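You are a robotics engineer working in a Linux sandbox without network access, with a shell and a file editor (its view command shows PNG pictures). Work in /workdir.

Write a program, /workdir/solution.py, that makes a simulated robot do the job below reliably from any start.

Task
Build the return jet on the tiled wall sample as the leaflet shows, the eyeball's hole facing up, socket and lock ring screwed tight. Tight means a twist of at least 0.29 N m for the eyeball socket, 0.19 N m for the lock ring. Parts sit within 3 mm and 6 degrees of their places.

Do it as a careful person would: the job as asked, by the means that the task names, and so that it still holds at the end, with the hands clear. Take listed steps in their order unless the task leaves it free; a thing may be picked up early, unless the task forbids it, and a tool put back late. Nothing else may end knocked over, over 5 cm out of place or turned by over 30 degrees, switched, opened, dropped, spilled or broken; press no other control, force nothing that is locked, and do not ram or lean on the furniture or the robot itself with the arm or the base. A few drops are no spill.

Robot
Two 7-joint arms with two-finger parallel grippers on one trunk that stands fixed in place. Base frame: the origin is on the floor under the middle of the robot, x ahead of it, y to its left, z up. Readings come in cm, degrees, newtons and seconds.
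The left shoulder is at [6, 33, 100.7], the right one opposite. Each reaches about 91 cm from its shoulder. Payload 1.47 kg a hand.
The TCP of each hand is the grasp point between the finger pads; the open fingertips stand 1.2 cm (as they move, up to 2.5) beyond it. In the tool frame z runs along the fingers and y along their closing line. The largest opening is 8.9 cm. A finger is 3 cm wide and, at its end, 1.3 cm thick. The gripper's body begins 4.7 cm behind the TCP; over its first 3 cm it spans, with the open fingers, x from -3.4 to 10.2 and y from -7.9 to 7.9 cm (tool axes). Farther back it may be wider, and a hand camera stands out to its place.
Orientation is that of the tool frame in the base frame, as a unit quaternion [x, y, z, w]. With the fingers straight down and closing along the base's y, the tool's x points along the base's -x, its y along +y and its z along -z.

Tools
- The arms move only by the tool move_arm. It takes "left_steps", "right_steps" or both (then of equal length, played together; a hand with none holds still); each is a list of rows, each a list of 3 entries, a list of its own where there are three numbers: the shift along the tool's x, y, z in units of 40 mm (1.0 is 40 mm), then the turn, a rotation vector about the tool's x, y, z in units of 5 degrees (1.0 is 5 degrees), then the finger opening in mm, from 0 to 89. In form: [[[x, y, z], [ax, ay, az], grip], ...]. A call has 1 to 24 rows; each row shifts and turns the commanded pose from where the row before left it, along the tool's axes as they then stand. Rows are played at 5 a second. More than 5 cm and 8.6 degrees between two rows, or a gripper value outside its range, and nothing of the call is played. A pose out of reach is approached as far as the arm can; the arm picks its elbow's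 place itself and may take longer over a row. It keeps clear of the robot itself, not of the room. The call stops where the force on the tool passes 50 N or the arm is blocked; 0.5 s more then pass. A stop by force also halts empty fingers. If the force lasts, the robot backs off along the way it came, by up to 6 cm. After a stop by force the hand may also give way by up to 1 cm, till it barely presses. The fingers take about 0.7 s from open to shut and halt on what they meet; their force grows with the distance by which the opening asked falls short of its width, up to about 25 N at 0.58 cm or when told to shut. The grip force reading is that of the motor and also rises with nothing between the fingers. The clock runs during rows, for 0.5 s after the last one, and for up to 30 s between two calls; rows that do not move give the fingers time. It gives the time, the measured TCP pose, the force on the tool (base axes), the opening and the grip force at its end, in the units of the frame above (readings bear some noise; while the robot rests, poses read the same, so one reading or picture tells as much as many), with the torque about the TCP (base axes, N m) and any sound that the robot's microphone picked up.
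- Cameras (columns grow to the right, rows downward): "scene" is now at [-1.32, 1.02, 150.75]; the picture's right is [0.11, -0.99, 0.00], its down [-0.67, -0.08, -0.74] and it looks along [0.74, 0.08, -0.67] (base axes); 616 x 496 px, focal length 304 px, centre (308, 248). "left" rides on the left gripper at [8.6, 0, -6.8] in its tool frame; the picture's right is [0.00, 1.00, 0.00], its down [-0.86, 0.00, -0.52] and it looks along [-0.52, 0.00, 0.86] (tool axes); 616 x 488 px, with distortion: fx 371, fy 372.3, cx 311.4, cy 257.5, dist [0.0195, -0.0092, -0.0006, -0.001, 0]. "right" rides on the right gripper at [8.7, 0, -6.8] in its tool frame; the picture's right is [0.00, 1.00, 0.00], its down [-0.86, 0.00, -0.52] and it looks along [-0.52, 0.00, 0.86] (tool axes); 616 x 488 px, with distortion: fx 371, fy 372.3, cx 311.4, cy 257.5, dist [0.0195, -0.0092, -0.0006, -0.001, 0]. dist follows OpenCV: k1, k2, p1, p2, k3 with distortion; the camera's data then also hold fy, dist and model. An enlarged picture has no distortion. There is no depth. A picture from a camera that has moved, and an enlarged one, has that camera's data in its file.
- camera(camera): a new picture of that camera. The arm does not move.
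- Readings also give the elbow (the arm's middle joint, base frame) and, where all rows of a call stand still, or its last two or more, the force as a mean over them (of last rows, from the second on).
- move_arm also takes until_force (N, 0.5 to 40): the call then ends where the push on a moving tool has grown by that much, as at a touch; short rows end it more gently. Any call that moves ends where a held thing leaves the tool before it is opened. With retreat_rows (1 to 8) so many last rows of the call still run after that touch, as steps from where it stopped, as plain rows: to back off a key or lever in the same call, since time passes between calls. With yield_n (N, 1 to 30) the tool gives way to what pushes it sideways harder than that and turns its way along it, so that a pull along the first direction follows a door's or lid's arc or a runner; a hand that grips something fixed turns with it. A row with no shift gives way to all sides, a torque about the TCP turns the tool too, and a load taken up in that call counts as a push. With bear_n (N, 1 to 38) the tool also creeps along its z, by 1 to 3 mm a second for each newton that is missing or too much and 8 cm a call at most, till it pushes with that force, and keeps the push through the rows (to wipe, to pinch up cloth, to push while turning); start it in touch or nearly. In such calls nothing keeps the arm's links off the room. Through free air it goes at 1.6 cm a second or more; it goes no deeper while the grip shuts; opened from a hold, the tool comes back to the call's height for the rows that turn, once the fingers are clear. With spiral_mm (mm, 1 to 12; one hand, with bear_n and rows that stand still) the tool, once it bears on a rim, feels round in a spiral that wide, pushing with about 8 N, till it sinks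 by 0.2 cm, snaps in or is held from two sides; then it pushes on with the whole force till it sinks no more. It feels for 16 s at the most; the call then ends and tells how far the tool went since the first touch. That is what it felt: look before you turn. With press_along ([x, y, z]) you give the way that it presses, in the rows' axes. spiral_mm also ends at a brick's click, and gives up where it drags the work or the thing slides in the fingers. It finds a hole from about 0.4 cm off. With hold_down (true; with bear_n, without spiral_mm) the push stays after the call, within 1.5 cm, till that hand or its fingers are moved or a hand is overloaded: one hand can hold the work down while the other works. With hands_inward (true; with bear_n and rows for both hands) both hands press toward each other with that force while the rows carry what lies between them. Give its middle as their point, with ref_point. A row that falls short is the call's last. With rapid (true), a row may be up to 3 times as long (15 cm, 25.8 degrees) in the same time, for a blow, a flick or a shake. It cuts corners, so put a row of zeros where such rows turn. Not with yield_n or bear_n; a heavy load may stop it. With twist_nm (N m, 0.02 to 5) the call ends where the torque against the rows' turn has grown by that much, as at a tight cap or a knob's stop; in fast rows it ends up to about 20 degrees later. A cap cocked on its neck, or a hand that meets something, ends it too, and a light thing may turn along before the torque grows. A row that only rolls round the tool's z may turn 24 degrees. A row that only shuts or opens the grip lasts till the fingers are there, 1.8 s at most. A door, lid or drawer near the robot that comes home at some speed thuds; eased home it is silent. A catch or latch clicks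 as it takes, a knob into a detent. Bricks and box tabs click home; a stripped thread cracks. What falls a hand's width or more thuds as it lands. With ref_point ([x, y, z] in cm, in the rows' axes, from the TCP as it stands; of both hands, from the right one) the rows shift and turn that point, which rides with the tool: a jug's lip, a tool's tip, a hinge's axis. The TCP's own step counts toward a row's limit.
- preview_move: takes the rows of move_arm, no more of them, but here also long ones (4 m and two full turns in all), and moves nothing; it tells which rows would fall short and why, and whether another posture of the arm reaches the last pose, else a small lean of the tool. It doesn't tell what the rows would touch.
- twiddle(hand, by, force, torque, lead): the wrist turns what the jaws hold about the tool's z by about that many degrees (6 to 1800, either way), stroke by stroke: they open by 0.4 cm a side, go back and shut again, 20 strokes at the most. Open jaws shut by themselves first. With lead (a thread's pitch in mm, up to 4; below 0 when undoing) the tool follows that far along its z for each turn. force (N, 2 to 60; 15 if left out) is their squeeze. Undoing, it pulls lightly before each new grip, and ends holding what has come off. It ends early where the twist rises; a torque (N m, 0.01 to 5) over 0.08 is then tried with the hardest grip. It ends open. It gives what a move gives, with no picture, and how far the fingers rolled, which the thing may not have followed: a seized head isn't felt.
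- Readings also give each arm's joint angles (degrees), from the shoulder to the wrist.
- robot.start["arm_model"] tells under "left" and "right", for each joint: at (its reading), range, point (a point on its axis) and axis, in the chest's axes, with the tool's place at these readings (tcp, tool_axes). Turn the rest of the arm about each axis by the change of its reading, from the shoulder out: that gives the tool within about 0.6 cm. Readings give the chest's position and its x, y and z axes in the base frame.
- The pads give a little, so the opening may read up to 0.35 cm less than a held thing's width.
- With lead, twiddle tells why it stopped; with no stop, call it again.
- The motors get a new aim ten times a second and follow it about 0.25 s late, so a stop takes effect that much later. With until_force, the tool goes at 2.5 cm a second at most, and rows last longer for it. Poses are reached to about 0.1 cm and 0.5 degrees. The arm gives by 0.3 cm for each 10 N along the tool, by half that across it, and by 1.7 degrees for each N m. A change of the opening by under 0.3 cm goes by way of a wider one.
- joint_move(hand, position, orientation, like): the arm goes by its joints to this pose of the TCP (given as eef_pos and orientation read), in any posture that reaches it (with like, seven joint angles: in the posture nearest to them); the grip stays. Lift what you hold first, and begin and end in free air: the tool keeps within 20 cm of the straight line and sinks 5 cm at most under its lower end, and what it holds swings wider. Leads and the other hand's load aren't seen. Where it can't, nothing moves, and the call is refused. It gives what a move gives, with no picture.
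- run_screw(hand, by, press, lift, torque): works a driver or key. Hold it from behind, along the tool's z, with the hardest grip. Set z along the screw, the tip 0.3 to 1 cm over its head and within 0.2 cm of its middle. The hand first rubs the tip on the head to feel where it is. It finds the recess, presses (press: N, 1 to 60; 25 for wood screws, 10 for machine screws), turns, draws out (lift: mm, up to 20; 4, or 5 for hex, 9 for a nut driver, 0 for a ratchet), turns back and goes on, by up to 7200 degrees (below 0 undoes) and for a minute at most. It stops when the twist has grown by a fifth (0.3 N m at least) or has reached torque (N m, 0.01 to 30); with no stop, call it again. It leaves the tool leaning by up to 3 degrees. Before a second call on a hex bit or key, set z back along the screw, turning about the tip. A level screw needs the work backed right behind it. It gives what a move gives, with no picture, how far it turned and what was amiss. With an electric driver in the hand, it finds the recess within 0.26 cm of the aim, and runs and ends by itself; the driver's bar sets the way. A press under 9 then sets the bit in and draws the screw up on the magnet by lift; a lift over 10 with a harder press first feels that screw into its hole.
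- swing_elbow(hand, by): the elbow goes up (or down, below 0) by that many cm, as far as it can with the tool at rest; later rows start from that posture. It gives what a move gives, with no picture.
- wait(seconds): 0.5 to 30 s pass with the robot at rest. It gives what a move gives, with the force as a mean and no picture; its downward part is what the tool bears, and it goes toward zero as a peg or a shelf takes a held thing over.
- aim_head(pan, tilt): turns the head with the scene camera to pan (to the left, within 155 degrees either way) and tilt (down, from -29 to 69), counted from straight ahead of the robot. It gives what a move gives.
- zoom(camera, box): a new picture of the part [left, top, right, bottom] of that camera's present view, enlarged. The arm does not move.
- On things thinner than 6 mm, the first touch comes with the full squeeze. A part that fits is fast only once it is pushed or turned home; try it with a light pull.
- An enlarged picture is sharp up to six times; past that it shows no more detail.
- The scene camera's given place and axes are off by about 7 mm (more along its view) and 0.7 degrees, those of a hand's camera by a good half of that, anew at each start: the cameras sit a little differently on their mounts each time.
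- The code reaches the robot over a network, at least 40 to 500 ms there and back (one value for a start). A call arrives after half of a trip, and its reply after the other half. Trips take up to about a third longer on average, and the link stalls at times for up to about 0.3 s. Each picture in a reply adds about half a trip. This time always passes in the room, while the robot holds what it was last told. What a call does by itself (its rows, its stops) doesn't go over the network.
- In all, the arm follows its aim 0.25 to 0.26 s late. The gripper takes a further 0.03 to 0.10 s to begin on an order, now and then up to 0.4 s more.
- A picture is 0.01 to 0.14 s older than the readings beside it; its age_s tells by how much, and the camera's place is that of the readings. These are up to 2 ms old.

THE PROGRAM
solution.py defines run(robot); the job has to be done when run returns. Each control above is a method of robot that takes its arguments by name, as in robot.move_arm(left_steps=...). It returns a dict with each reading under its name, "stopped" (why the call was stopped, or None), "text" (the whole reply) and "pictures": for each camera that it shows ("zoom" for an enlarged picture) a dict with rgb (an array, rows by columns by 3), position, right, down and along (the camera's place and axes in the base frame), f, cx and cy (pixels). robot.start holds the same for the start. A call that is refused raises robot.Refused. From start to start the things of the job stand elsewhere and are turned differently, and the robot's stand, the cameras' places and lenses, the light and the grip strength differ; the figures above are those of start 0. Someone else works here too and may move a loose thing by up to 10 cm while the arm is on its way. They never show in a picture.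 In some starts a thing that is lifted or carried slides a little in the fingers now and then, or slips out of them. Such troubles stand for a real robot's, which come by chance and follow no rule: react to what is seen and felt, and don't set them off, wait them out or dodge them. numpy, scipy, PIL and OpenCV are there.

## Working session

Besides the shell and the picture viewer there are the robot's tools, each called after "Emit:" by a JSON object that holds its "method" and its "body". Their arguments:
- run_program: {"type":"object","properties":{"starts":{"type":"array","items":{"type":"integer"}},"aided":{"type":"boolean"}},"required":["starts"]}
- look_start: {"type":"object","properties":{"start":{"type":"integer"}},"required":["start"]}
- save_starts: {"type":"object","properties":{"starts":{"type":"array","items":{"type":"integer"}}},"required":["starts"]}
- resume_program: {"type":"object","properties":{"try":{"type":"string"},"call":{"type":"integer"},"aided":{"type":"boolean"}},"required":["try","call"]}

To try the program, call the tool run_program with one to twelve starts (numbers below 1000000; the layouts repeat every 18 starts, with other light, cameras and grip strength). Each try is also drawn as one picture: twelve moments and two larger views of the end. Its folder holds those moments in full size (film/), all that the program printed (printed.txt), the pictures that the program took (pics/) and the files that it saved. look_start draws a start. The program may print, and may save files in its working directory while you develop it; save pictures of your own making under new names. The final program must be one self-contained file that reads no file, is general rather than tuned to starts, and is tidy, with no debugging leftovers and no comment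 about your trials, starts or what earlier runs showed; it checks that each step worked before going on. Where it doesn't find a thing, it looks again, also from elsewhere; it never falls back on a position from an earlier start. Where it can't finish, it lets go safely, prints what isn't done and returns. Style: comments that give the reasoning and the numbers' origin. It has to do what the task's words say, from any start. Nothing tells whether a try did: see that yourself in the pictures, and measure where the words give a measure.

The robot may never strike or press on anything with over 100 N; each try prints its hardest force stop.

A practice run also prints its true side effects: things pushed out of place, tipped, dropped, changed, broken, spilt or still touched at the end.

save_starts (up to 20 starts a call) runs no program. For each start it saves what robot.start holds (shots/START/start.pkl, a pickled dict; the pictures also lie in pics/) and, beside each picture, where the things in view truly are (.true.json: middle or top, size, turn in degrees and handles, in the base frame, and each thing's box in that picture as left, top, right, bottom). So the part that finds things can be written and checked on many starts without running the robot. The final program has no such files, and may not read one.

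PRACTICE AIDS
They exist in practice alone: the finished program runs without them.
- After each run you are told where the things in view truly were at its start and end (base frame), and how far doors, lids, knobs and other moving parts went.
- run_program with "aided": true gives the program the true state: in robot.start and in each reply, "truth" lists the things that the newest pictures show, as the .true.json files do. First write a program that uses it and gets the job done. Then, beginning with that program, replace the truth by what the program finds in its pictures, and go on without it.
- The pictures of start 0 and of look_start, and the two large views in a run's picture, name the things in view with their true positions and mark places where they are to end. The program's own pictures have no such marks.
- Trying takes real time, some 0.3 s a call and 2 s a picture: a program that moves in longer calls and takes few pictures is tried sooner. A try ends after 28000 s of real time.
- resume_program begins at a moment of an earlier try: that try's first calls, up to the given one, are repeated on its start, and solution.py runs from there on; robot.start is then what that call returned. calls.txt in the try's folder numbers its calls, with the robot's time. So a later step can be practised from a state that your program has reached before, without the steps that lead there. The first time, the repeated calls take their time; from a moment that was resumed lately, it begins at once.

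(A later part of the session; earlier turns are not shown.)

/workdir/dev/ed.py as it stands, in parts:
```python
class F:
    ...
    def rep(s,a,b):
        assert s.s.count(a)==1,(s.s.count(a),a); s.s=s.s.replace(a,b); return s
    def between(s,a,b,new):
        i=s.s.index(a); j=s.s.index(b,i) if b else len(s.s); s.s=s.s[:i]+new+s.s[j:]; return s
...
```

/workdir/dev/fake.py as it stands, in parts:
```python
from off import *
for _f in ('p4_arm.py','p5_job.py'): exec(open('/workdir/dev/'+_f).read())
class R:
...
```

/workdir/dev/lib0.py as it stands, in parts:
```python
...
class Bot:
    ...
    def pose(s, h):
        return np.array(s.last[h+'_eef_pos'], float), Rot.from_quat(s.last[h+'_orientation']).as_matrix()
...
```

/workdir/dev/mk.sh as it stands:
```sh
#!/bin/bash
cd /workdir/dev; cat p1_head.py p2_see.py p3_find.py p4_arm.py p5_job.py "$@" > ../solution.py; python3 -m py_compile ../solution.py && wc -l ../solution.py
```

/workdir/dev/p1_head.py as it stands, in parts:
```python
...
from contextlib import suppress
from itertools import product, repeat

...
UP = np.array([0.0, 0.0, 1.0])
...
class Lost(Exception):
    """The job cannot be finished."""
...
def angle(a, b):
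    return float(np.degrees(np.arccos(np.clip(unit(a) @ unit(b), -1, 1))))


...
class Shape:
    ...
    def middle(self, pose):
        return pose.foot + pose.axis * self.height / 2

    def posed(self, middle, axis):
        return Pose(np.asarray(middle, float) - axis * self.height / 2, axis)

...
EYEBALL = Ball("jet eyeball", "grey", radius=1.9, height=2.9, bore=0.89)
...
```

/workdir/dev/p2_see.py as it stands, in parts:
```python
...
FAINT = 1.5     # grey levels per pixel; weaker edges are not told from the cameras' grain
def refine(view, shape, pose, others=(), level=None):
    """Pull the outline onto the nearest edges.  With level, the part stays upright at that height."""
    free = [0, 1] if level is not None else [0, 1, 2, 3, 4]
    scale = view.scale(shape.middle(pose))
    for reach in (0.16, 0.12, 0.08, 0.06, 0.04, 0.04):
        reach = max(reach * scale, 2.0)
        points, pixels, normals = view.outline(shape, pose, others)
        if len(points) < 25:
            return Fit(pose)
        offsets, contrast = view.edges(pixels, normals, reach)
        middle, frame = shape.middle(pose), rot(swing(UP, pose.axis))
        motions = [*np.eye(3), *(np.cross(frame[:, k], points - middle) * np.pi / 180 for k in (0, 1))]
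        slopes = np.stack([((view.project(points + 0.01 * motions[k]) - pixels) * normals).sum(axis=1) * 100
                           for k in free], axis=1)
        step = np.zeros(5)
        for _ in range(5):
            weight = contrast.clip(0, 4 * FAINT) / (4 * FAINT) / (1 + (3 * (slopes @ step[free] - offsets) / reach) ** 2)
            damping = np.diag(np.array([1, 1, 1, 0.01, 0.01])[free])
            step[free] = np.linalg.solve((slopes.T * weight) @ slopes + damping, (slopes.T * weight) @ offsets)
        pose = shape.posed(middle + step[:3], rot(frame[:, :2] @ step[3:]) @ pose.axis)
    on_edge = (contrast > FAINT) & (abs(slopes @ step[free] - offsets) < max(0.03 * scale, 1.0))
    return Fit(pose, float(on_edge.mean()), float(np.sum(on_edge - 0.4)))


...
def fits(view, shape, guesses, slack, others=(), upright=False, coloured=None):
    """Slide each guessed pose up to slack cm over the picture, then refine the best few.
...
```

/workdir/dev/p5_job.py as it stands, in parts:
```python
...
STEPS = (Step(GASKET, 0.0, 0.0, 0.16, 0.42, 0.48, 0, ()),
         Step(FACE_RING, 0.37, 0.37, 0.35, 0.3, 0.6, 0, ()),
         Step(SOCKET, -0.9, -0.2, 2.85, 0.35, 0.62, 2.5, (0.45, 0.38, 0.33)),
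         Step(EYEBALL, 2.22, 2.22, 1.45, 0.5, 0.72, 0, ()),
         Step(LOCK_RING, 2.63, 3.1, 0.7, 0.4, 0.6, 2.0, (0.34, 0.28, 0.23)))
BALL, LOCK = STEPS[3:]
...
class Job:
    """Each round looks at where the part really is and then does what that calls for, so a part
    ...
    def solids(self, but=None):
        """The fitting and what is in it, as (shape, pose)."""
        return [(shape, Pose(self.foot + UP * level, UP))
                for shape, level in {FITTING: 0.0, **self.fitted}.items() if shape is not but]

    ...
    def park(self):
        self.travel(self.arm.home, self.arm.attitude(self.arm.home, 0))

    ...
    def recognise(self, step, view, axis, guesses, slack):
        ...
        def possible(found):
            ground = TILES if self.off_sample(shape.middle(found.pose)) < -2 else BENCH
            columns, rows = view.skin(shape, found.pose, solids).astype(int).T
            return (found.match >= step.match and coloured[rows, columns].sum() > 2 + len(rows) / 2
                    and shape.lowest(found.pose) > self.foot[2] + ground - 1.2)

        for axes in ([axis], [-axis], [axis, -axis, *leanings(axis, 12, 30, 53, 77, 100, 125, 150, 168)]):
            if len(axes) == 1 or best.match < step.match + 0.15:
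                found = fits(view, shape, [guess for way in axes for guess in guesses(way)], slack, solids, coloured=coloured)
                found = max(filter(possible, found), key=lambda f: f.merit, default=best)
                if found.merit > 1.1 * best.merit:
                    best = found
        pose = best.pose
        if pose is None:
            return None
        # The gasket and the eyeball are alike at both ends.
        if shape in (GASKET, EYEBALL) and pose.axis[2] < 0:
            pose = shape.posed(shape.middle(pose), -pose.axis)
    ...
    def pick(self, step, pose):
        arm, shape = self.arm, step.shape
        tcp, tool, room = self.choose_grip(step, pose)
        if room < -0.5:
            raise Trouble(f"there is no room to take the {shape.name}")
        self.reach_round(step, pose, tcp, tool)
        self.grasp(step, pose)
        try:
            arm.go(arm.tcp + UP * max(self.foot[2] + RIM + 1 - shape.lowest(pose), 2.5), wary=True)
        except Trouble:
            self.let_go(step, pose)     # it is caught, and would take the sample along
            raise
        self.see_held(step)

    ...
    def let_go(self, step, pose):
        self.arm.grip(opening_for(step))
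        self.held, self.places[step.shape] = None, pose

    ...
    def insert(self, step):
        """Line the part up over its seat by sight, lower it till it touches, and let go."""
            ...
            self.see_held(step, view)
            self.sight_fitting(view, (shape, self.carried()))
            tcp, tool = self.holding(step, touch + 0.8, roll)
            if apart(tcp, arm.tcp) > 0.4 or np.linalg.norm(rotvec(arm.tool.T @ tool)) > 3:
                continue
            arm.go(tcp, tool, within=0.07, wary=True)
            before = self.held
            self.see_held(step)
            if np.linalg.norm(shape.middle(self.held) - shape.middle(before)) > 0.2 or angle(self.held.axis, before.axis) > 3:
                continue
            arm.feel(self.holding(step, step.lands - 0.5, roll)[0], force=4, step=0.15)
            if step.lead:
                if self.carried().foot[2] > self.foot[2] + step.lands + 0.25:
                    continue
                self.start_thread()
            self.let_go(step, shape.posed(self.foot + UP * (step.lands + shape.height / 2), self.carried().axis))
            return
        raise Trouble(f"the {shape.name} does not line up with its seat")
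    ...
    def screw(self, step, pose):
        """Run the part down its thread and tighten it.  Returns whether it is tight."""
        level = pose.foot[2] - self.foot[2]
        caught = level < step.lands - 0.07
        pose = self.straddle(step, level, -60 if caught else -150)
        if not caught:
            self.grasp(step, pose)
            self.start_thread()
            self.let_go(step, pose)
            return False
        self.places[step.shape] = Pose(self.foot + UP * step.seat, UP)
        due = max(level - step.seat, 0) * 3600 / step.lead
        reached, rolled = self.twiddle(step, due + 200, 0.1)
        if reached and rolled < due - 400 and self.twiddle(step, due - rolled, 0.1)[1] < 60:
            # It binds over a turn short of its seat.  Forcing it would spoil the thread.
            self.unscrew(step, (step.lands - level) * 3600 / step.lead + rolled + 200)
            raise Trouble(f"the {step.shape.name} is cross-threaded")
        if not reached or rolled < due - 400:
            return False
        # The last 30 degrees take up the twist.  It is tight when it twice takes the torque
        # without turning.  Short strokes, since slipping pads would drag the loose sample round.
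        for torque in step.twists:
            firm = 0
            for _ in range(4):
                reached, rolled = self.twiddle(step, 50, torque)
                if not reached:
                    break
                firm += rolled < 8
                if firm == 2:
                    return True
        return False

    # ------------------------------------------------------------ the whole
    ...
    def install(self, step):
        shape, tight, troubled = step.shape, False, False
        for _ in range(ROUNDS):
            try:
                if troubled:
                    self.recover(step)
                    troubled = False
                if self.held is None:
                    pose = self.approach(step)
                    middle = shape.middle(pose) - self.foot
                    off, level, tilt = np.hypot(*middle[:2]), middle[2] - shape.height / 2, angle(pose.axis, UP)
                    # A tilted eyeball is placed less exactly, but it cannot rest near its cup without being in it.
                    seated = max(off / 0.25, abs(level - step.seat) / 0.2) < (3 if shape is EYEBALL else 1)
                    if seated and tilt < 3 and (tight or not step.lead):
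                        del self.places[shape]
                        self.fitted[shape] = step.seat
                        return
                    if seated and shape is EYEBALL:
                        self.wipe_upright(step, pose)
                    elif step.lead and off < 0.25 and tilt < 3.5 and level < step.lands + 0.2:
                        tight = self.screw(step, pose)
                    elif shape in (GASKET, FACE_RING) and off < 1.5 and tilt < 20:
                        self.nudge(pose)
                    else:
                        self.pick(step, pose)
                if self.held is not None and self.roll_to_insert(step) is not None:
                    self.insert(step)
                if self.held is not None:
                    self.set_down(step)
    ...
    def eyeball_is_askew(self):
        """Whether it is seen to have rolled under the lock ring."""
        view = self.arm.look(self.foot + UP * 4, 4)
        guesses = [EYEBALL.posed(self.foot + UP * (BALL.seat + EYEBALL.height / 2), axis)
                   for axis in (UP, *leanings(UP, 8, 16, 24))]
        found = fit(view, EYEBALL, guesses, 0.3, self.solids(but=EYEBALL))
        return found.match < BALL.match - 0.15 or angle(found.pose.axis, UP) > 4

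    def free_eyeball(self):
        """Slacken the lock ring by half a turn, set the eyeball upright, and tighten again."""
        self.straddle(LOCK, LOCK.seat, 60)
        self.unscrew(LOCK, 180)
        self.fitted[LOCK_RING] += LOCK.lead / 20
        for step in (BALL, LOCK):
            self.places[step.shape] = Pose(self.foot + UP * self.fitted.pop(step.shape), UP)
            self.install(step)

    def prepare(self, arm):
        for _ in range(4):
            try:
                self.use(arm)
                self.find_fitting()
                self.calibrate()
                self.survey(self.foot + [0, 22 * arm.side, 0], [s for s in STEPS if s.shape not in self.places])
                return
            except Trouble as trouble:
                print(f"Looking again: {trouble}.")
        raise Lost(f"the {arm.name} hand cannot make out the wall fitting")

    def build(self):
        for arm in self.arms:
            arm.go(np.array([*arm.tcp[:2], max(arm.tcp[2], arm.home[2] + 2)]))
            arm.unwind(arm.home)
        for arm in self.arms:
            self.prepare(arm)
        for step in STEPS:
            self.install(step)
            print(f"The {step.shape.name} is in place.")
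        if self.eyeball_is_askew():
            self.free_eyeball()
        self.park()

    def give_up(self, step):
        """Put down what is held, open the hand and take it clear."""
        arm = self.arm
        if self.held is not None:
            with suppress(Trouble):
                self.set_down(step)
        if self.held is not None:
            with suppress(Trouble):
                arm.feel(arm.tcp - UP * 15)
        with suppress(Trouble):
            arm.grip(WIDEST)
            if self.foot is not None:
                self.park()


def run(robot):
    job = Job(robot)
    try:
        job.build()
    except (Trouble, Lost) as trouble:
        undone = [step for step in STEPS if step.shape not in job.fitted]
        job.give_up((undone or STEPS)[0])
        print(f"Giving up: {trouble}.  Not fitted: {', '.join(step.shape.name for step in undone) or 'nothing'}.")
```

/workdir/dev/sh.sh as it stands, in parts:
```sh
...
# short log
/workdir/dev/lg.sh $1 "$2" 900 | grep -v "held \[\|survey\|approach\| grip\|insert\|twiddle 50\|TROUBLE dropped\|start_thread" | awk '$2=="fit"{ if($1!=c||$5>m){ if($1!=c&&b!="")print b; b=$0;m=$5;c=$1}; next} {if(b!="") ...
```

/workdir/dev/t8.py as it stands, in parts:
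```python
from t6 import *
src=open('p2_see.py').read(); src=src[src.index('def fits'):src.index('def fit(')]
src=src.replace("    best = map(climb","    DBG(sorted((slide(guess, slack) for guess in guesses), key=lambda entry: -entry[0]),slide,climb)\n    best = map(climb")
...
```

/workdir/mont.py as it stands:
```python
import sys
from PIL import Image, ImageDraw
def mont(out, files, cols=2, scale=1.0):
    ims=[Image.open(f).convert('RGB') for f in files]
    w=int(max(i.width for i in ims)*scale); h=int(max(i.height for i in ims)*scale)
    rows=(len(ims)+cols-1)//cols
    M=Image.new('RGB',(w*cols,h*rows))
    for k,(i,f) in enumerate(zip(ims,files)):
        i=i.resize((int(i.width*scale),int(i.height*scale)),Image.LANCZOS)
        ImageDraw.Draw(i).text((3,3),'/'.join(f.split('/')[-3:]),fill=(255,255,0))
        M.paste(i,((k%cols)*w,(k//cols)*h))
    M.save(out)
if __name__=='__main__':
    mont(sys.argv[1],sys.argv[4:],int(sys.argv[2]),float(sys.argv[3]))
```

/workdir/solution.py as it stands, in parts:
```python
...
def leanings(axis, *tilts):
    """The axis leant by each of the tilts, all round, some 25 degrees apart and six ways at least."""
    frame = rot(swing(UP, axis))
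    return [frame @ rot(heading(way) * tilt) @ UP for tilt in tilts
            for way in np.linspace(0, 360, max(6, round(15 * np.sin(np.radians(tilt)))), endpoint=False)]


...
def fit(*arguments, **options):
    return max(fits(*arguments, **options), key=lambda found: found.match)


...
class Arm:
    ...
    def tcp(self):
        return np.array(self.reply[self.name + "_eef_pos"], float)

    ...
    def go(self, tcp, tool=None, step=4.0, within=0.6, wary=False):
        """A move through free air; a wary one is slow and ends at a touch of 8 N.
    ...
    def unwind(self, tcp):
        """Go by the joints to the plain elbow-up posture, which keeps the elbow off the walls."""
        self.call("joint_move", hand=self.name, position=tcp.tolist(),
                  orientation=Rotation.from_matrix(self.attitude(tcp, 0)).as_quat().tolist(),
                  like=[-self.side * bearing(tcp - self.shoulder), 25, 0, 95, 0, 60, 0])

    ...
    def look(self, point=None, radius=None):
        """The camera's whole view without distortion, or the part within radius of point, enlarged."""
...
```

```bash
cd /workdir/dev; cp p5_job.py bak/p5_job.before_final.py; cp p2_see.py bak/p2_see.before_final.py; cat > /tmp/e.py <<'EOF'
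import sys; sys.path.insert(0,'/workdir/dev')
from ed import F
with F('p2_see.py') as f:
    f.rep('''            weight = contrast.clip(0, 4 * FAINT) / (4 * FAINT) / (1 + (3 * (slopes @ step[free] - offsets) / reach) ** 2)
''','''            weight = np.clip(contrast / (4 * FAINT), 0, 1) / (1 + (3 * (slopes @ step[free] - offsets) / reach) ** 2)
''')
with F('p5_job.py') as f:
    f.rep('''                found = fits(view, shape, [guess for way in axes for guess in guesses(way)], slack, solids, coloured=coloured)
''','''                poses = [guess for way in axes for guess in guesses(way)]
                found = fits(view, shape, poses, slack, solids, coloured=coloured)
''')
    f.rep('''            if np.linalg.norm(shape.middle(self.held) - shape.middle(before)) > 0.2 or angle(self.held.axis, before.axis) > 3:
''','''            slid = np.linalg.norm(shape.middle(self.held) - shape.middle(before))
            if slid > 0.2 or angle(self.held.axis, before.axis) > 3:
''')
    f.rep('''Returns whether it is tight."""''','''Returns the twist that it holds, or 0 if not tight yet."""''')
    f.rep('''            self.let_go(step, pose)
            return False
''','''            self.let_go(step, pose)
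            return 0
''')
    f.rep('''        if not reached or rolled < due - 400:
            return False
''','''        if not reached or rolled < due - 400:
            return 0
''')
    f.rep('''                if firm == 2:
                    return True
        return False
''','''                if firm == 2:
                    return torque
        return 0
''')
    f.rep('''        shape, tight, troubled = step.shape, False, False
''','''        shape, twist, troubled = step.shape, 0, False
''')
    f.rep('''                    if seated and tilt < 3 and (tight or not step.lead):
                        del self.places[shape]
                        self.fitted[shape] = step.seat
                        return
''','''                    if seated and tilt < 3 and (twist or not step.lead):
                        del self.places[shape]
                        self.fitted[shape] = step.seat
                        print(f"The {shape.name} is in place, {10 * off:.1f} mm and {tilt:.1f} degrees off"
                              + (f", and holds {twist} N m." if twist else "."))
                        return
''')
    f.rep("tight = self.screw(step, pose)","twist = self.screw(step, pose)")
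    s=f.s if hasattr(f,'s') else None
EOF
python3 /tmp/e.py; cat ed.py; grep -n "def eyeball_is_askew" p5_job.py
```

```text
class F:
    def __init__(s,p): s.p=p; s.s=open(p).read()
    def rep(s,a,b):
        assert s.s.count(a)==1,(s.s.count(a),a); s.s=s.s.replace(a,b); return s
    def between(s,a,b,new):
        i=s.s.index(a); j=s.s.index(b,i) if b else len(s.s); s.s=s.s[:i]+new+s.s[j:]; return s
    def __enter__(s): return s
    def __exit__(s,t,*a):
        if t is None: open(s.p,'w').write(s.s)
629:    def eyeball_is_askew(self):
```

```bash
cd /workdir/dev; cat > /tmp/e.py <<'EOF'
import sys; sys.path.insert(0,'/workdir/dev')
from ed import F
with F('p5_job.py') as f:
    f.between("    def eyeball_is_askew(self):","    def free_eyeball(self):",'''    def eyeball_tilt(self):
        """How far it leans under the lock ring.  If it matches no small tilt, it leans a lot."""
        view = self.arm.look(self.foot + UP * 4, 4)
        guesses = [EYEBALL.posed(self.foot + UP * (BALL.seat + EYEBALL.height / 2), axis)
                   for axis in (UP, *leanings(UP, 8, 16, 24))]
        found = fit(view, EYEBALL, guesses, 0.3, self.solids(but=EYEBALL))
        return angle(found.pose.axis, UP) if found.match > BALL.match - 0.15 else 90

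''')
    f.rep('''    def prepare(self, arm):
''','''    def check_eyeball(self):
        """The lock ring can roll it.  Of the 6 degrees allowed, 2 are kept for the error of the look."""
        for tries_left in (2, 1, 0):
            tilt = self.eyeball_tilt()
            if tilt < 4:
                print(f"The eyeball's hole faces up, {tilt:.1f} degrees off.")
                return
            if tries_left:
                print("Slackening the lock ring: the eyeball has rolled.")
                self.free_eyeball()
        raise Lost("the eyeball's hole does not stay up")

    def prepare(self, arm):
        """Calibrate this hand's camera and look for the parts on its side."""
''')
    f.between("    def build(self):","    def give_up(self, step):",'''    def build(self):
        for arm in self.arms:
            arm.go(np.array([*arm.tcp[:2], max(arm.tcp[2], arm.home[2] + 2)]))
            with suppress(Trouble):     # another posture does too, with more swings of the elbow
                arm.unwind(arm.home)
        for arm in self.arms:
            self.prepare(arm)
        for step in STEPS:
            self.install(step)
        self.check_eyeball()
        self.park()

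''')
    f.between("def run(robot):",None,'''def run(robot):
    job = Job(robot)
    try:
        job.build()
    except (Trouble, Lost) as trouble:
        undone = list(dropwhile(lambda step: step.shape in job.fitted, STEPS))
        job.give_up((undone or STEPS)[0])
        print(f"Giving up: {trouble}.")
        for step in undone:
            print(f"Not done: the {step.shape.name}.")
''')
with F('p1_head.py') as f:
    f.rep("from itertools import product, repeat","from itertools import dropwhile, product, repeat")
EOF
python3 /tmp/e.py; ./mk.sh; awk 'length>120{print FILENAME": "FNR": "length}' ../solution.py; python3 -m pyflakes ../solution.py 2>&1 | head; tail -75 p5_job.py
```

```text
1353 ../solution.py
python3.13: No module named pyflakes
                   for axis in (UP, *leanings(UP, 8, 16, 24))]
        found = fit(view, EYEBALL, guesses, 0.3, self.solids(but=EYEBALL))
        return angle(found.pose.axis, UP) if found.match > BALL.match - 0.15 else 90

    def free_eyeball(self):
        """Slacken the lock ring by half a turn, set the eyeball upright, and tighten again."""
        self.straddle(LOCK, LOCK.seat, 60)
        self.unscrew(LOCK, 180)
        self.fitted[LOCK_RING] += LOCK.lead / 20
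        for step in (BALL, LOCK):
            self.places[step.shape] = Pose(self.foot + UP * self.fitted.pop(step.shape), UP)
            self.install(step)

    def check_eyeball(self):
        """The lock ring can roll it.  Of the 6 degrees allowed, 2 are kept for the error of the look."""
        for tries_left in (2, 1, 0):
            tilt = self.eyeball_tilt()
            if tilt < 4:
                print(f"The eyeball's hole faces up, {tilt:.1f} degrees off.")
                return
            if tries_left:
                print("Slackening the lock ring: the eyeball has rolled.")
                self.free_eyeball()
        raise Lost("the eyeball's hole does not stay up")

    def prepare(self, arm):
        """Calibrate this hand's camera and look for the parts on its side."""
        for _ in range(4):
            try:
                self.use(arm)
                self.find_fitting()
                self.calibrate()
                self.survey(self.foot + [0, 22 * arm.side, 0], [s for s in STEPS if s.shape not in self.places])
                return
            except Trouble as trouble:
                print(f"Looking again: {trouble}.")
        raise Lost(f"the {arm.name} hand cannot make out the wall fitting")

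    def build(self):
        for arm in self.arms:
            arm.go(np.array([*arm.tcp[:2], max(arm.tcp[2], arm.home[2] + 2)]))
            with suppress(Trouble):     # another posture does too, with more swings of the elbow
                arm.unwind(arm.home)
        for arm in self.arms:
            self.prepare(arm)
        for step in STEPS:
            self.install(step)
        self.check_eyeball()
        self.park()

    def give_up(self, step):
        """Put down what is held, open the hand and take it clear."""
        arm = self.arm
        if self.held is not None:
            with suppress(Trouble):
                self.set_down(step)
        if self.held is not None:
            with suppress(Trouble):
                arm.feel(arm.tcp - UP * 15)
        with suppress(Trouble):
            arm.grip(WIDEST)
            if self.foot is not None:
                self.park()


def run(robot):
    job = Job(robot)
    try:
        job.build()
    except (Trouble, Lost) as trouble:
        undone = list(dropwhile(lambda step: step.shape in job.fitted, STEPS))
        job.give_up((undone or STEPS)[0])
        print(f"Giving up: {trouble}.")
        for step in undone:
            print(f"Not done: the {step.shape.name}.")
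```

Emit:
{"method": "run_program", "body": {"starts": [36,37,38,39,40,41]}}

```text
start 36: the program ran to its end; ended at 552 s after 230 calls; force stops 0; side effects: none; picture: runs/028_start36/film.png
truly, at the start (base frame, cm): rubber gasket middle [61.4, 23.7, 75.9], turned -72.0 degrees; face ring middle [82.7, 23.5, 74.5], turned -96.0 degrees; jet eyeball middle [66.1, -15.9, 75.4], turned -114.0 degrees; eyeball socket middle [62.7, -24.5, 76.2], turned -103.0 degrees; lock ring middle [74.3, -15.3, 75.1], turned -94.0 degrees; tiled wall sample middle [65.5, 0.0, 76.5], turned -90.0 degrees; gasket rest middle [61.4, 23.7, 74.8], turned -72.0 degrees
truly, at the end (base frame, cm): rubber gasket middle [65.5, 0.0, 78.5], turned -90.0 degrees; face ring middle [65.7, 0.0, 79.2], turned -117.0 degrees; jet eyeball middle [65.5, 0.0, 81.9], turned -105.0 degrees; eyeball socket middle [65.5, 0.0, 79.6], turned 53.0 degrees; lock ring middle [65.5, 0.0, 82.0], turned 168.0 degrees; gasket rest middle [61.4, 23.7, 74.8], turned -72.0 degrees
The rubber gasket is in place, 1.1 mm and 1.3 degrees off.
The face ring is in place, 0.7 mm and 0.1 degrees off.
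The eyeball socket is in place, 0.1 mm and 0.4 degrees off, and holds 0.45 N m.
The jet eyeball is in place, 0.6 mm and 0.5 degrees off.
The lock ring is in place, 0.4 mm and 0.2 degrees off, and holds 0.34 N m.
The eyeball's hole faces up, 0.2 degrees off.

start 37: the program ran to its end; ended at 575 s after 264 calls; force stops 0; side effects: none; picture: runs/028_start37/film.png
truly, at the start (base frame, cm): rubber gasket middle [62.1, 22.7, 75.9], turned -83.0 degrees; face ring middle [81.8, 17.8, 74.5], turned -95.0 degrees; jet eyeball middle [66.4, -16.9, 75.4], turned -62.0 degrees; eyeball socket middle [58.3, -20.9, 76.2], turned -89.0 degrees; lock ring middle [77.2, -24.7, 75.1], turned -90.0 degrees; scaled impeller middle [57.0, 82.0, 77.5], turned -90.0 degrees; tiled wall sample middle [65.5, 0.0, 76.5], turned -90.0 degrees; scrap tray middle [70.5, 78.0, 75.7], turned -90.0 degrees
truly, at the end (base frame, cm): rubber gasket middle [65.5, 0.0, 78.5], turned -101.0 degrees; face ring middle [65.6, -0.1, 79.2], turned -113.0 degrees; jet eyeball middle [65.5, 0.0, 81.9], turned -50.0 degrees; eyeball socket middle [65.5, 0.0, 79.6], turned 62.0 degrees; lock ring middle [65.5, 0.0, 82.0], turned -85.0 degrees; gasket rest middle [61.5, 22.2, 74.8], turned -82.0 degrees
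Looking again: the fingers close to 0.04 cm on the rubber gasket.
The rubber gasket is in place, 1.6 mm and 1.4 degrees off.
The face ring is in place, 0.9 mm and 0.2 degrees off.
The eyeball socket is in place, 0.3 mm and 0.3 degrees off, and holds 0.45 N m.
The jet eyeball is in place, 0.7 mm and 1.9 degrees off.
The lock ring is in place, 0.2 mm and 0.2 degrees off, and holds 0.34 N m.
The eyeball's hole faces up, 1.6 degrees off.

start 38: the program ran to its end; ended at 563 s after 260 calls; force stops 0; side effects: none; picture: runs/028_start38/film.png
truly, at the start (base frame, cm): rubber gasket middle [58.7, 25.7, 75.9], turned -96.0 degrees; face ring middle [73.8, 25.9, 74.5], turned -121.0 degrees; jet eyeball middle [70.1, -22.0, 75.4], turned -99.0 degrees; eyeball socket middle [61.9, -23.1, 76.2], turned -113.0 degrees; lock ring middle [81.6, -22.0, 75.1], turned -84.0 degrees; gasket rest middle [58.7, 25.7, 74.8], turned -96.0 degrees; tiled wall sample middle [65.5, 0.0, 76.5], turned -90.0 degrees
truly, at the end (base frame, cm): rubber gasket middle [65.5, 0.0, 78.5], turned -111.0 degrees; face ring middle [65.5, 0.0, 79.2], turned -129.0 degrees; jet eyeball middle [65.4, -0.1, 81.9], turned -78.0 degrees; eyeball socket middle [65.4, -0.1, 79.6], turned 39.0 degrees; lock ring middle [65.4, -0.1, 82.0], turned -81.0 degrees; gasket rest middle [58.7, 25.7, 74.8], turned -96.0 degrees
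The rubber gasket is in place, 1.5 mm and 1.6 degrees off.
Looking again: the face ring is not where it was.
The face ring is in place, 2.1 mm and 0.1 degrees off.
The eyeball socket is in place, 0.0 mm and 0.1 degrees off, and holds 0.45 N m.
The jet eyeball is in place, 1.7 mm and 1.2 degrees off.
The lock ring is in place, 0.1 mm and 0.0 degrees off, and holds 0.34 N m.
The eyeball's hole faces up, 4.0 degrees off.

start 39: the program ran to its end; ended at 476 s after 209 calls; force stops 0; side effects: none; picture: runs/028_start39/film.png
truly, at the start (base frame, cm): rubber gasket middle [63.0, 27.0, 75.9], turned -94.0 degrees; face ring middle [80.1, 22.4, 74.5], turned -71.0 degrees; jet eyeball middle [69.1, -16.7, 75.4], turned -60.0 degrees; eyeball socket middle [56.5, -20.4, 76.2], turned -113.0 degrees; lock ring middle [68.4, -27.9, 75.1], turned -69.0 degrees; tiled wall sample middle [65.5, 0.0, 76.5], turned -90.0 degrees; gasket rest middle [63.0, 27.0, 74.8], turned -94.0 degrees
truly, at the end (base frame, cm): rubber gasket middle [65.5, -0.1, 78.5], turned -112.0 degrees; face ring middle [65.4, -0.1, 79.2], turned -91.0 degrees; jet eyeball middle [65.4, 0.0, 81.9], turned -51.0 degrees; eyeball socket middle [65.4, -0.1, 79.6], turned 38.0 degrees; lock ring middle [65.4, -0.1, 82.0], turned -80.0 degrees; gasket rest middle [63.1, 27.0, 74.8], turned -94.0 degrees
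The rubber gasket is in place, 1.4 mm and 0.6 degrees off.
The face ring is in place, 1.6 mm and 0.2 degrees off.
The eyeball socket is in place, 0.0 mm and 0.1 degrees off, and holds 0.45 N m.
The jet eyeball is in place, 0.3 mm and 0.6 degrees off.
The lock ring is in place, 0.3 mm and 0.2 degrees off, and holds 0.34 N m.
The eyeball's hole faces up, 0.7 degrees off.

start 40: the program ran to its end; ended at 570 s after 240 calls; force stops 0; side effects: none; picture: runs/028_start40/film.png
truly, at the start (base frame, cm): rubber gasket middle [62.6, 25.8, 75.9], turned -92.0 degrees; face ring middle [75.6, 23.6, 74.5], turned -96.0 degrees; jet eyeball middle [72.7, -18.3, 75.4], turned -77.0 degrees; eyeball socket middle [60.4, -18.3, 76.2], turned -127.0 degrees; lock ring middle [89.8, -14.6, 75.1], turned -92.0 degrees; gasket rest middle [62.6, 25.8, 74.8], turned -92.0 degrees; tiled wall sample middle [65.5, 0.0, 76.5], turned -90.0 degrees
truly, at the end (base frame, cm): rubber gasket middle [65.5, 0.1, 78.5], turned -113.0 degrees; face ring middle [65.5, 0.0, 79.2], turned -117.0 degrees; jet eyeball middle [65.5, 0.0, 81.9], turned -66.0 degrees; eyeball socket middle [65.5, 0.0, 79.6], turned 23.0 degrees; lock ring middle [65.5, 0.0, 82.0], turned -107.0 degrees; gasket rest middle [62.6, 25.8, 74.8], turned -92.0 degrees
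The rubber gasket is in place, 1.2 mm and 1.2 degrees off.
The face ring is in place, 1.0 mm and 0.1 degrees off.
The eyeball socket is in place, 0.0 mm and 0.2 degrees off, and holds 0.45 N m.
The jet eyeball is in place, 0.4 mm and 0.6 degrees off.
The lock ring is in place, 0.4 mm and 0.1 degrees off, and holds 0.34 N m.
The eyeball's hole faces up, 0.5 degrees off.

start 41: the program ran to its end; ended at 565 s after 240 calls; force stops 0; side effects: none; picture: runs/028_start41/film.png
truly, at the start (base frame, cm): rubber gasket middle [59.5, 25.6, 75.9], turned -87.0 degrees; face ring middle [77.1, 24.9, 74.5], turned -67.0 degrees; jet eyeball middle [67.1, -20.2, 75.4], turned -124.0 degrees; eyeball socket middle [57.8, -18.0, 76.2], turned -120.0 degrees; lock ring middle [79.0, -25.3, 75.1], turned -100.0 degrees; gasket rest middle [59.5, 25.6, 74.8], turned -87.0 degrees; tiled wall sample middle [65.5, 0.0, 76.5], turned -90.0 degrees
truly, at the end (base frame, cm): rubber gasket middle [65.6, 0.0, 78.5], turned -105.0 degrees; face ring middle [65.5, -0.1, 79.2], turned -90.0 degrees; jet eyeball middle [65.4, -0.1, 81.9], turned -112.0 degrees; eyeball socket middle [65.4, -0.1, 79.6], turned 23.0 degrees; lock ring middle [65.4, -0.1, 82.0], turned -105.0 degrees; gasket rest middle [59.6, 25.6, 74.8], turned -87.0 degrees
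The rubber gasket is in place, 1.2 mm and 1.9 degrees off.
The face ring is in place, 1.1 mm and 0.2 degrees off.
The eyeball socket is in place, 0.2 mm and 0.3 degrees off, and holds 0.45 N m.
The jet eyeball is in place, 0.6 mm and 2.6 degrees off.
The lock ring is in place, 0.3 mm and 0.1 degrees off, and holds 0.34 N m.
The eyeball's hole faces up, 1.1 degrees off.
```

```bash
cd /workdir/runs; F=""; for d in 028_*; do F="$F $(ls $d/pics/*.png | tail -1)"; done; echo $F; python3 /workdir/mont.py /workdir/tmp/a.png 3 0.7 $F; ls 028_start38/pics | tail -4
```

```text
028_start36/pics/269_zoom.png 028_start37/pics/303_zoom.png 028_start38/pics/299_zoom.png 028_start39/pics/243_zoom.png 028_start40/pics/278_zoom.png 028_start41/pics/280_zoom.png
298_zoom.json
298_zoom.png
299_zoom.json
299_zoom.png
```

View /workdir/tmp/a.png

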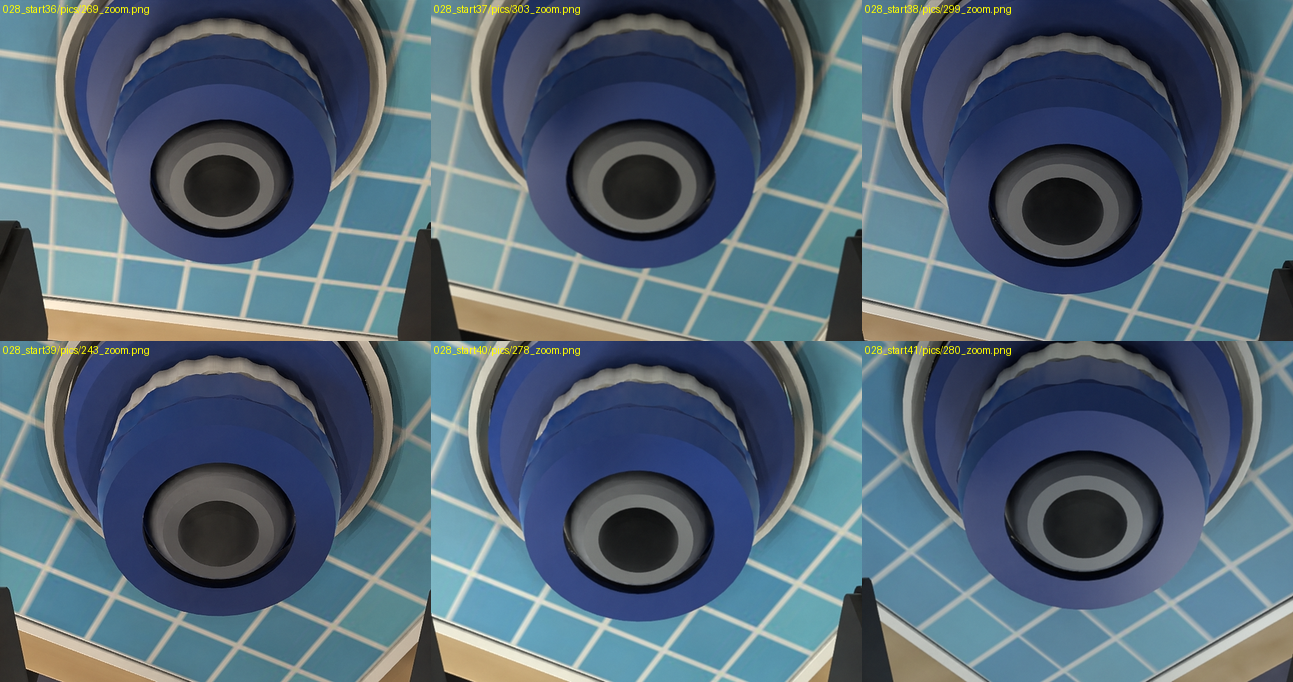

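View /workdir/runs/028_start38/film.png

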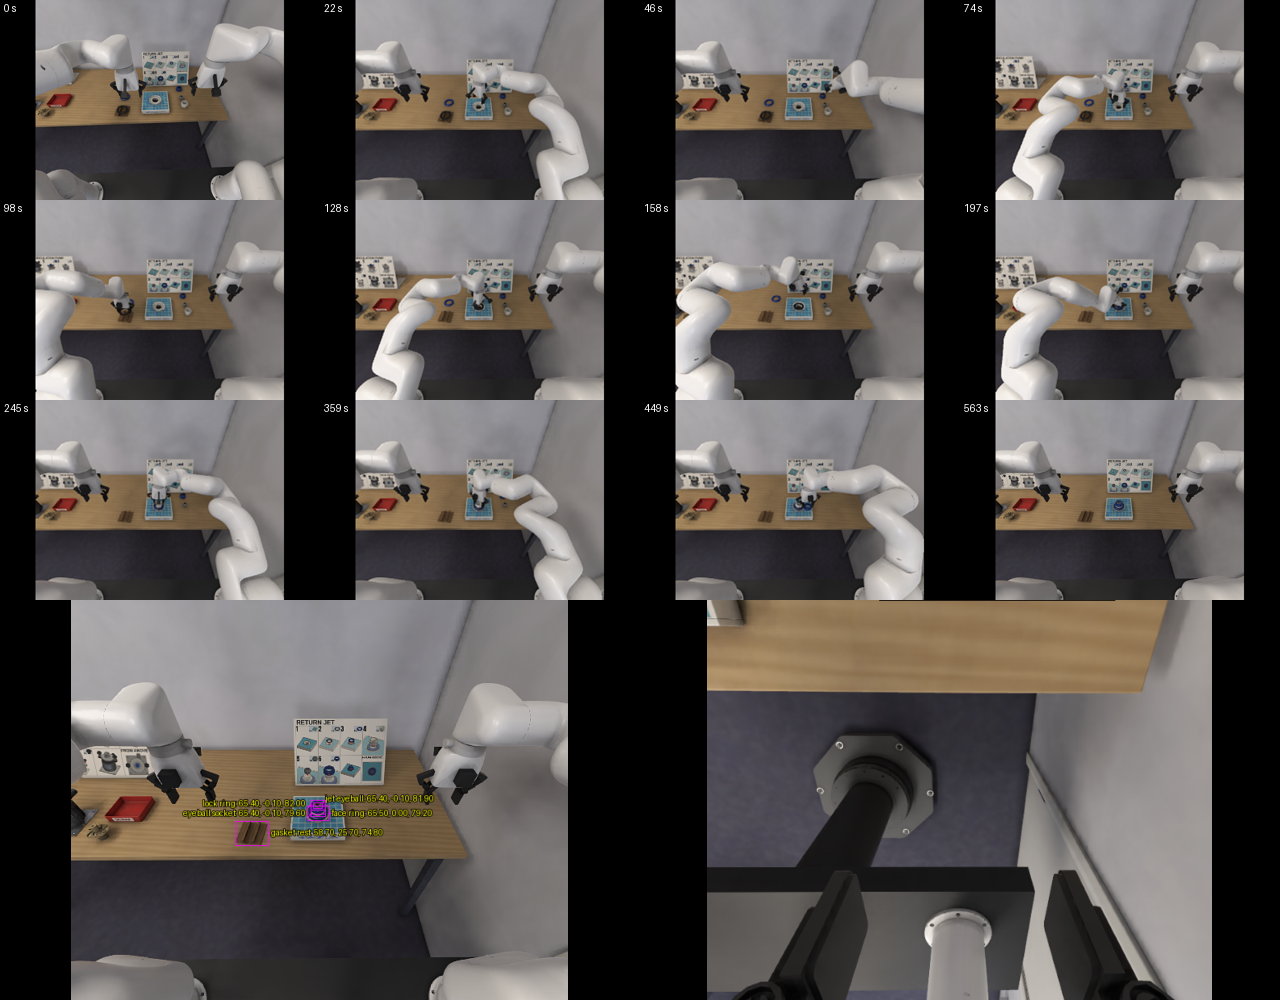

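```bash
cd /workdir/runs; sed -n 45,80p 028_start37/calls.txt | tr '\n' ';'; cat /workdir/dev/pic.py; ls 028_start37/pics | grep png | sed -n 1,100p | tr '\n' ' '
```

```text
45 72.5 s move_arm;46 72.6 s zoom;47 76.3 s move_arm;48 77.4 s move_arm;49 80.6 s move_arm;50 82.2 s move_arm;51 82.2 s zoom;52 82.6 s zoom;53 83.2 s zoom;54 87.0 s move_arm;55 88.4 s move_arm;56 88.5 s zoom;57 90.2 s move_arm;58 91.8 s move_arm;59 92.6 s move_arm;60 94.2 s move_arm;61 96.0 s move_arm;62 97.4 s move_arm;63 98.6 s move_arm;64 102.0 s move_arm;65 103.0 s move_arm;66 103.1 s zoom;67 105.4 s move_arm;68 106.2 s move_arm;69 106.3 s zoom;70 106.6 s zoom;71 111.3 s move_arm;72 112.7 s move_arm;73 112.8 s zoom;74 114.7 s move_arm;75 116.3 s move_arm;76 117.1 s move_arm;77 118.5 s move_arm;78 120.0 s move_arm;79 122.5 s move_arm;80 122.6 s zoom;# picture file for call number n of a run
import glob,re
def pic(run,n):
    L=[l.split() for l in open('/workdir/runs/%s/calls.txt'%run)]
    k=sum(1 for l in L if l and l[0].isdigit() and int(l[0])<=n and l[3]=='zoom')
    return sorted(glob.glob('/workdir/runs/%s/pics/*_zoom.png'%run))[k-1]
if __name__=='__main__':
    import sys; print(' '.join(pic(a.split(':')[0],int(a.split(':')[1])) for a in sys.argv[1:]))
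000_left.png 000_right.png 000_scene.png 007_scene.png 009_zoom.png 012_zoom.png 015_zoom.png 020_zoom.png 025_zoom.png 031_zoom.png 032_zoom.png 033_zoom.png 035_zoom.png 036_zoom.png 042_zoom.png 044_zoom.png 048_zoom.png 052_zoom.png 057_zoom.png 063_zoom.png 064_zoom.png 066_zoom.png 070_zoom.png 082_zoom.png 085_zoom.png 086_zoom.png 090_zoom.png 098_zoom.png 104_zoom.png 106_zoom.png 111_zoom.png 117_zoom.png 126_zoom.png 133_zoom.png 137_zoom.png 144_zoom.png 151_zoom.png 160_zoom.png 167_zoom.png 172_zoom.png 181_zoom.png 192_zoom.png 209_zoom.png 212_zoom.png 218_zoom.png 225_zoom.png 229_zoom.png 235_zoom.png 240_zoom.png 248_zoom.png 253_zoom.png 260_zoom.png 268_zoom.png 273_zoom.png 278_zoom.png 287_zoom.png 302_zoom.png 303_zoom.png 
```

```bash
cd /workdir/dev; python3 /workdir/mont.py /workdir/tmp/a.png 3 0.6 $(python3 pic.py 028_start37:51 028_start37:52 028_start37:56 028_start37:69 028_start37:70 028_start37:73)
```

```text
(no output)
```

View /workdir/tmp/a.png

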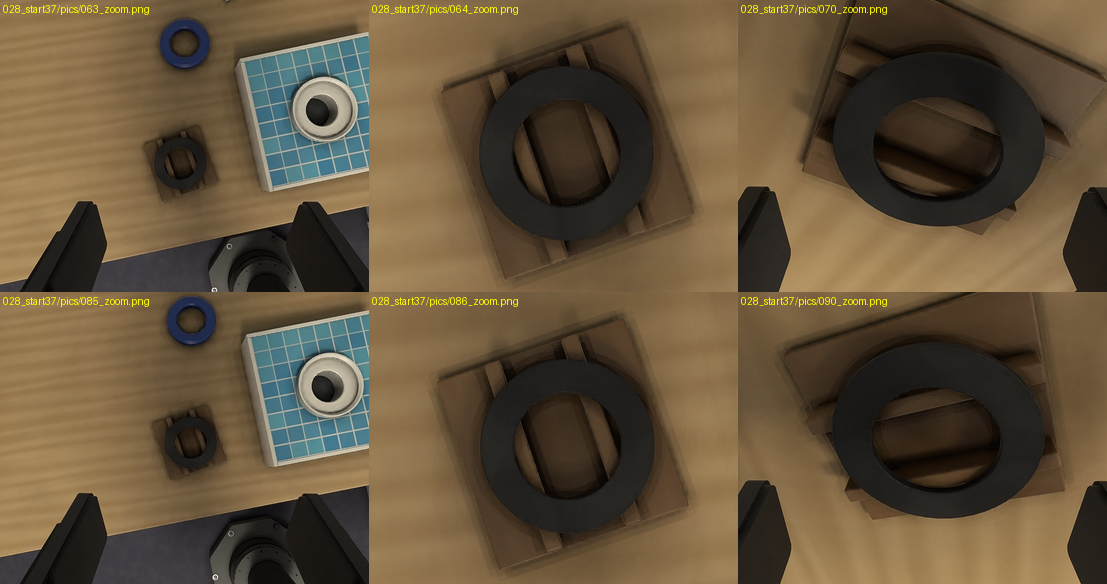

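```bash
cd /workdir/runs; for d in 019_* 02[2-7]_*; do echo "$d | $(grep 'fit rubber gasket' $d/log.txt | head -1 | sed 's/  */ /g; s/mid \[[^]]*\]//; s/TRUE.*//; s/fit rubber gasket//') | $(awk '/=== install rubber/{f=1} f' $d/log.txt | grep ' fit rubber' | head -1 | sed 's/  */ /g; s/mid \[[^]]*\]//; s/TRUE.*//; s/fit rubber gasket//') | $(awk '/pick rubber/{f=1} f' $d/log.txt | grep ' grip ' | head -1| sed 's/  */ /g; s/.*grip//')"; done; cat /workdir/dev/off.py | head -40
```

```text
019_start0 |  26 40.8  n3 0.44  foot z 78.15 tilt 7.4  |  65 94.9  n1 0.81  foot z 75.61 tilt 0.2  |  [61.36 23.83 76.87] roll -20 lean 0.0 room 2.45
019_start10 |  25 42.5  n3 0.59  foot z 77.92 tilt 2.6  |  59 89.7  n1 0.85  foot z 75.64 tilt 0.1  |  [63.46 21.08 76.87] roll -40 lean 0.0 room 2.45
019_start4 |  26 42.0  n3 0.65  foot z 78.05 tilt 3.7  |  65 94.2  n1 0.73  foot z 75.69 tilt 0.1  |  [62.59 25.74 76.87] roll -0 lean 0.0 room 2.45
019_start7 |  26 47.6  n3 0.53  foot z 78.27 tilt 4.0  |  62 109.0  n1 0.74  foot z 75.70 tilt 0.1  |  [58.53 19.9 76.87] roll 10 lean 0.0 room 1.83
022_start2 |  25 41.5  n2 0.31  foot z 79.60 tilt 1.4  |  55 81.2  n1 0.68  foot z 75.66 tilt 0.9  |  [58.67 25.77 76.86] roll -0 lean 0.0 room 2.45
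022_start7 |  25 49.8  n2 0.33  foot z 78.43 tilt 4.9  |  55 102.5  n1 0.74  foot z 75.71 tilt 0.1  |  [58.55 19.91 76.88] roll 10 lean 0.0 room 1.83
023_start0 |  25 40.8  n2 0.54  foot z 78.24 tilt 4.3  |  55 89.5  n1 0.81  foot z 75.70 tilt 0.4  |  [61.37 23.74 76.87] roll -20 lean 0.0 room 2.45
023_start8 |  25 41.4  n2 0.55  foot z 78.63 tilt 3.2  |  55 89.7  n1 0.72  foot z 75.72 tilt 0.1  |  [56.41 22.21 76.89] roll -10 lean 0.0 room 2.45
024_start2 |  50 77.0  n2 0.78  foot z 75.58 tilt 1.7  |  54 82.2  n1 0.67  foot z 75.70 tilt 0.8  |  [58.62 25.75 76.87] roll 0 lean 0.0 room 2.45
024_start8 |  51 79.5  n2 0.72  foot z 75.64 tilt 1.8  |  55 84.6  n1 0.67  foot z 75.69 tilt 0.7  |  [56.41 22.18 76.86] roll -10 lean 0.0 room 2.45
025_start11 |  50 98.3  n2 0.72  foot z 75.62 tilt 1.9  |  54 105.8  n1 0.80  foot z 75.70 tilt 0.1  |  [58.2 23.79 76.87] roll -30 lean 0.0 room 2.45
025_start17 |  51 81.1  n2 0.83  foot z 75.71 tilt 4.0  |  55 86.0  n1 0.75  foot z 75.72 tilt 0.3  |  [61.46 23.42 76.91] roll -0 lean 0.0 room 2.45
026_start13 |  50 94.9  n2 0.84  foot z 75.60 tilt 6.7  |  54 103.0  n1 0.86  foot z 75.66 tilt 0.1  |  [63.35 20.09 77.19] roll -40 lean 0.0 room 1.89
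026_start3 |  50 83.3  n2 0.75  foot z 75.63 tilt 2.5  |  54 88.5  n1 0.73  foot z 75.69 tilt 0.7  |  [62.99 27.12 76.87] roll 0 lean 0.0 room 2.45
027_start19 |  51 82.5  n2 0.82  foot z 75.71 tilt 3.7  |  55 87.9  n1 0.81  foot z 75.74 tilt 0.1  |  [62.1 22.66 76.9 ] roll -10 lean 0.0 room 2.45
027_start23 |  51 82.3  n2 0.78  foot z 75.61 tilt 1.6  |  55 87.9  n1 0.85  foot z 75.72 tilt 0.1  |  [59.51 25.74 76.88] roll -10 lean 0.0 room 2.45
027_start24 |  50 87.7  n2 0.82  foot z 75.63 tilt 2.6  |  54 93.5  n1 0.79  foot z 75.72 tilt 0.2  |  [58.08 18.81 76.88] roll -10 lean 0.0 room 0.36
027_start27 |  51 102.5  n2 0.81  foot z 75.54 tilt 2.3  |  55 110.6  n1 0.74  foot z 75.66 tilt 0.6  |  [57.04 19.19 76.84] roll -10 lean 0.0 room 0.88
027_start30 |  51 84.0  n2 0.80  foot z 75.65 tilt 3.7  |  55 89.2  n1 0.83  foot z 75.71 tilt 0.0  |  [60.38 20.96 76.89] roll -10 lean 0.0 room 2.45
027_start33 |  50 87.9  n2 0.78  foot z 75.67 tilt 2.8  |  54 93.9  n1 0.73  foot z 75.70 tilt 0.1  |  [57.59 19.35 76.88] roll -10 lean 0.0 room 0.98
import json, glob, pickle, time, sys
from PIL import Image
for _f in ('p1_head.py','p2_see.py','p3_find.py'): exec(open('/workdir/dev/'+_f).read())
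np.set_printoptions(suppress=True,precision=3,linewidth=200)
def load(path,mount=np.zeros(6),gap=8.9,hand=True):
    j=json.load(open(path.replace('.png','.json'))); j['rgb']=np.array(Image.open(path).convert('RGB'))
    v=View(j,mount)
    if hand:
        C=np.array([[0,1,0],[-.855,0,-.519],[-.519,0,.855]]).T
        tool=v.stated[1]@C.T; v.hand=(v.stated[0]-tool@[8.68,0,-6.73],tool,gap)
    return v
def draw(v,items,text=''):
    im=v.rgb.copy()
    for shape,pose,*o in items:
        P,px,n=v.outline(shape,pose,*o)
        if len(P)==0: continue
        off,c=v.edges(px,n,2.0); ok=(c>FAINT)&(abs(off)<max(1,0.03*v.scale(pose.foot)))
        for u,k in zip(px,ok): cv2.circle(im,(int(round(u[0]*16)),int(round(u[1]*16))),20,(0,255,0) if k else (255,0,0),-1,cv2.LINE_AA,4)
    cv2.putText(im,text,(5,18),0,0.55,(255,255,0),2)
    return im
def grid(ims,cols,out,scale=1.0):
    ims=[cv2.resize(i,(int(616*scale),int(488*scale)),interpolation=cv2.INTER_AREA) for i in ims]
    while len(ims)%cols: ims.append(ims[0]*0)
    Image.fromarray(np.vstack([np.hstack(ims[i:i+cols]) for i in range(0,len(ims),cols)])).save(out)
```

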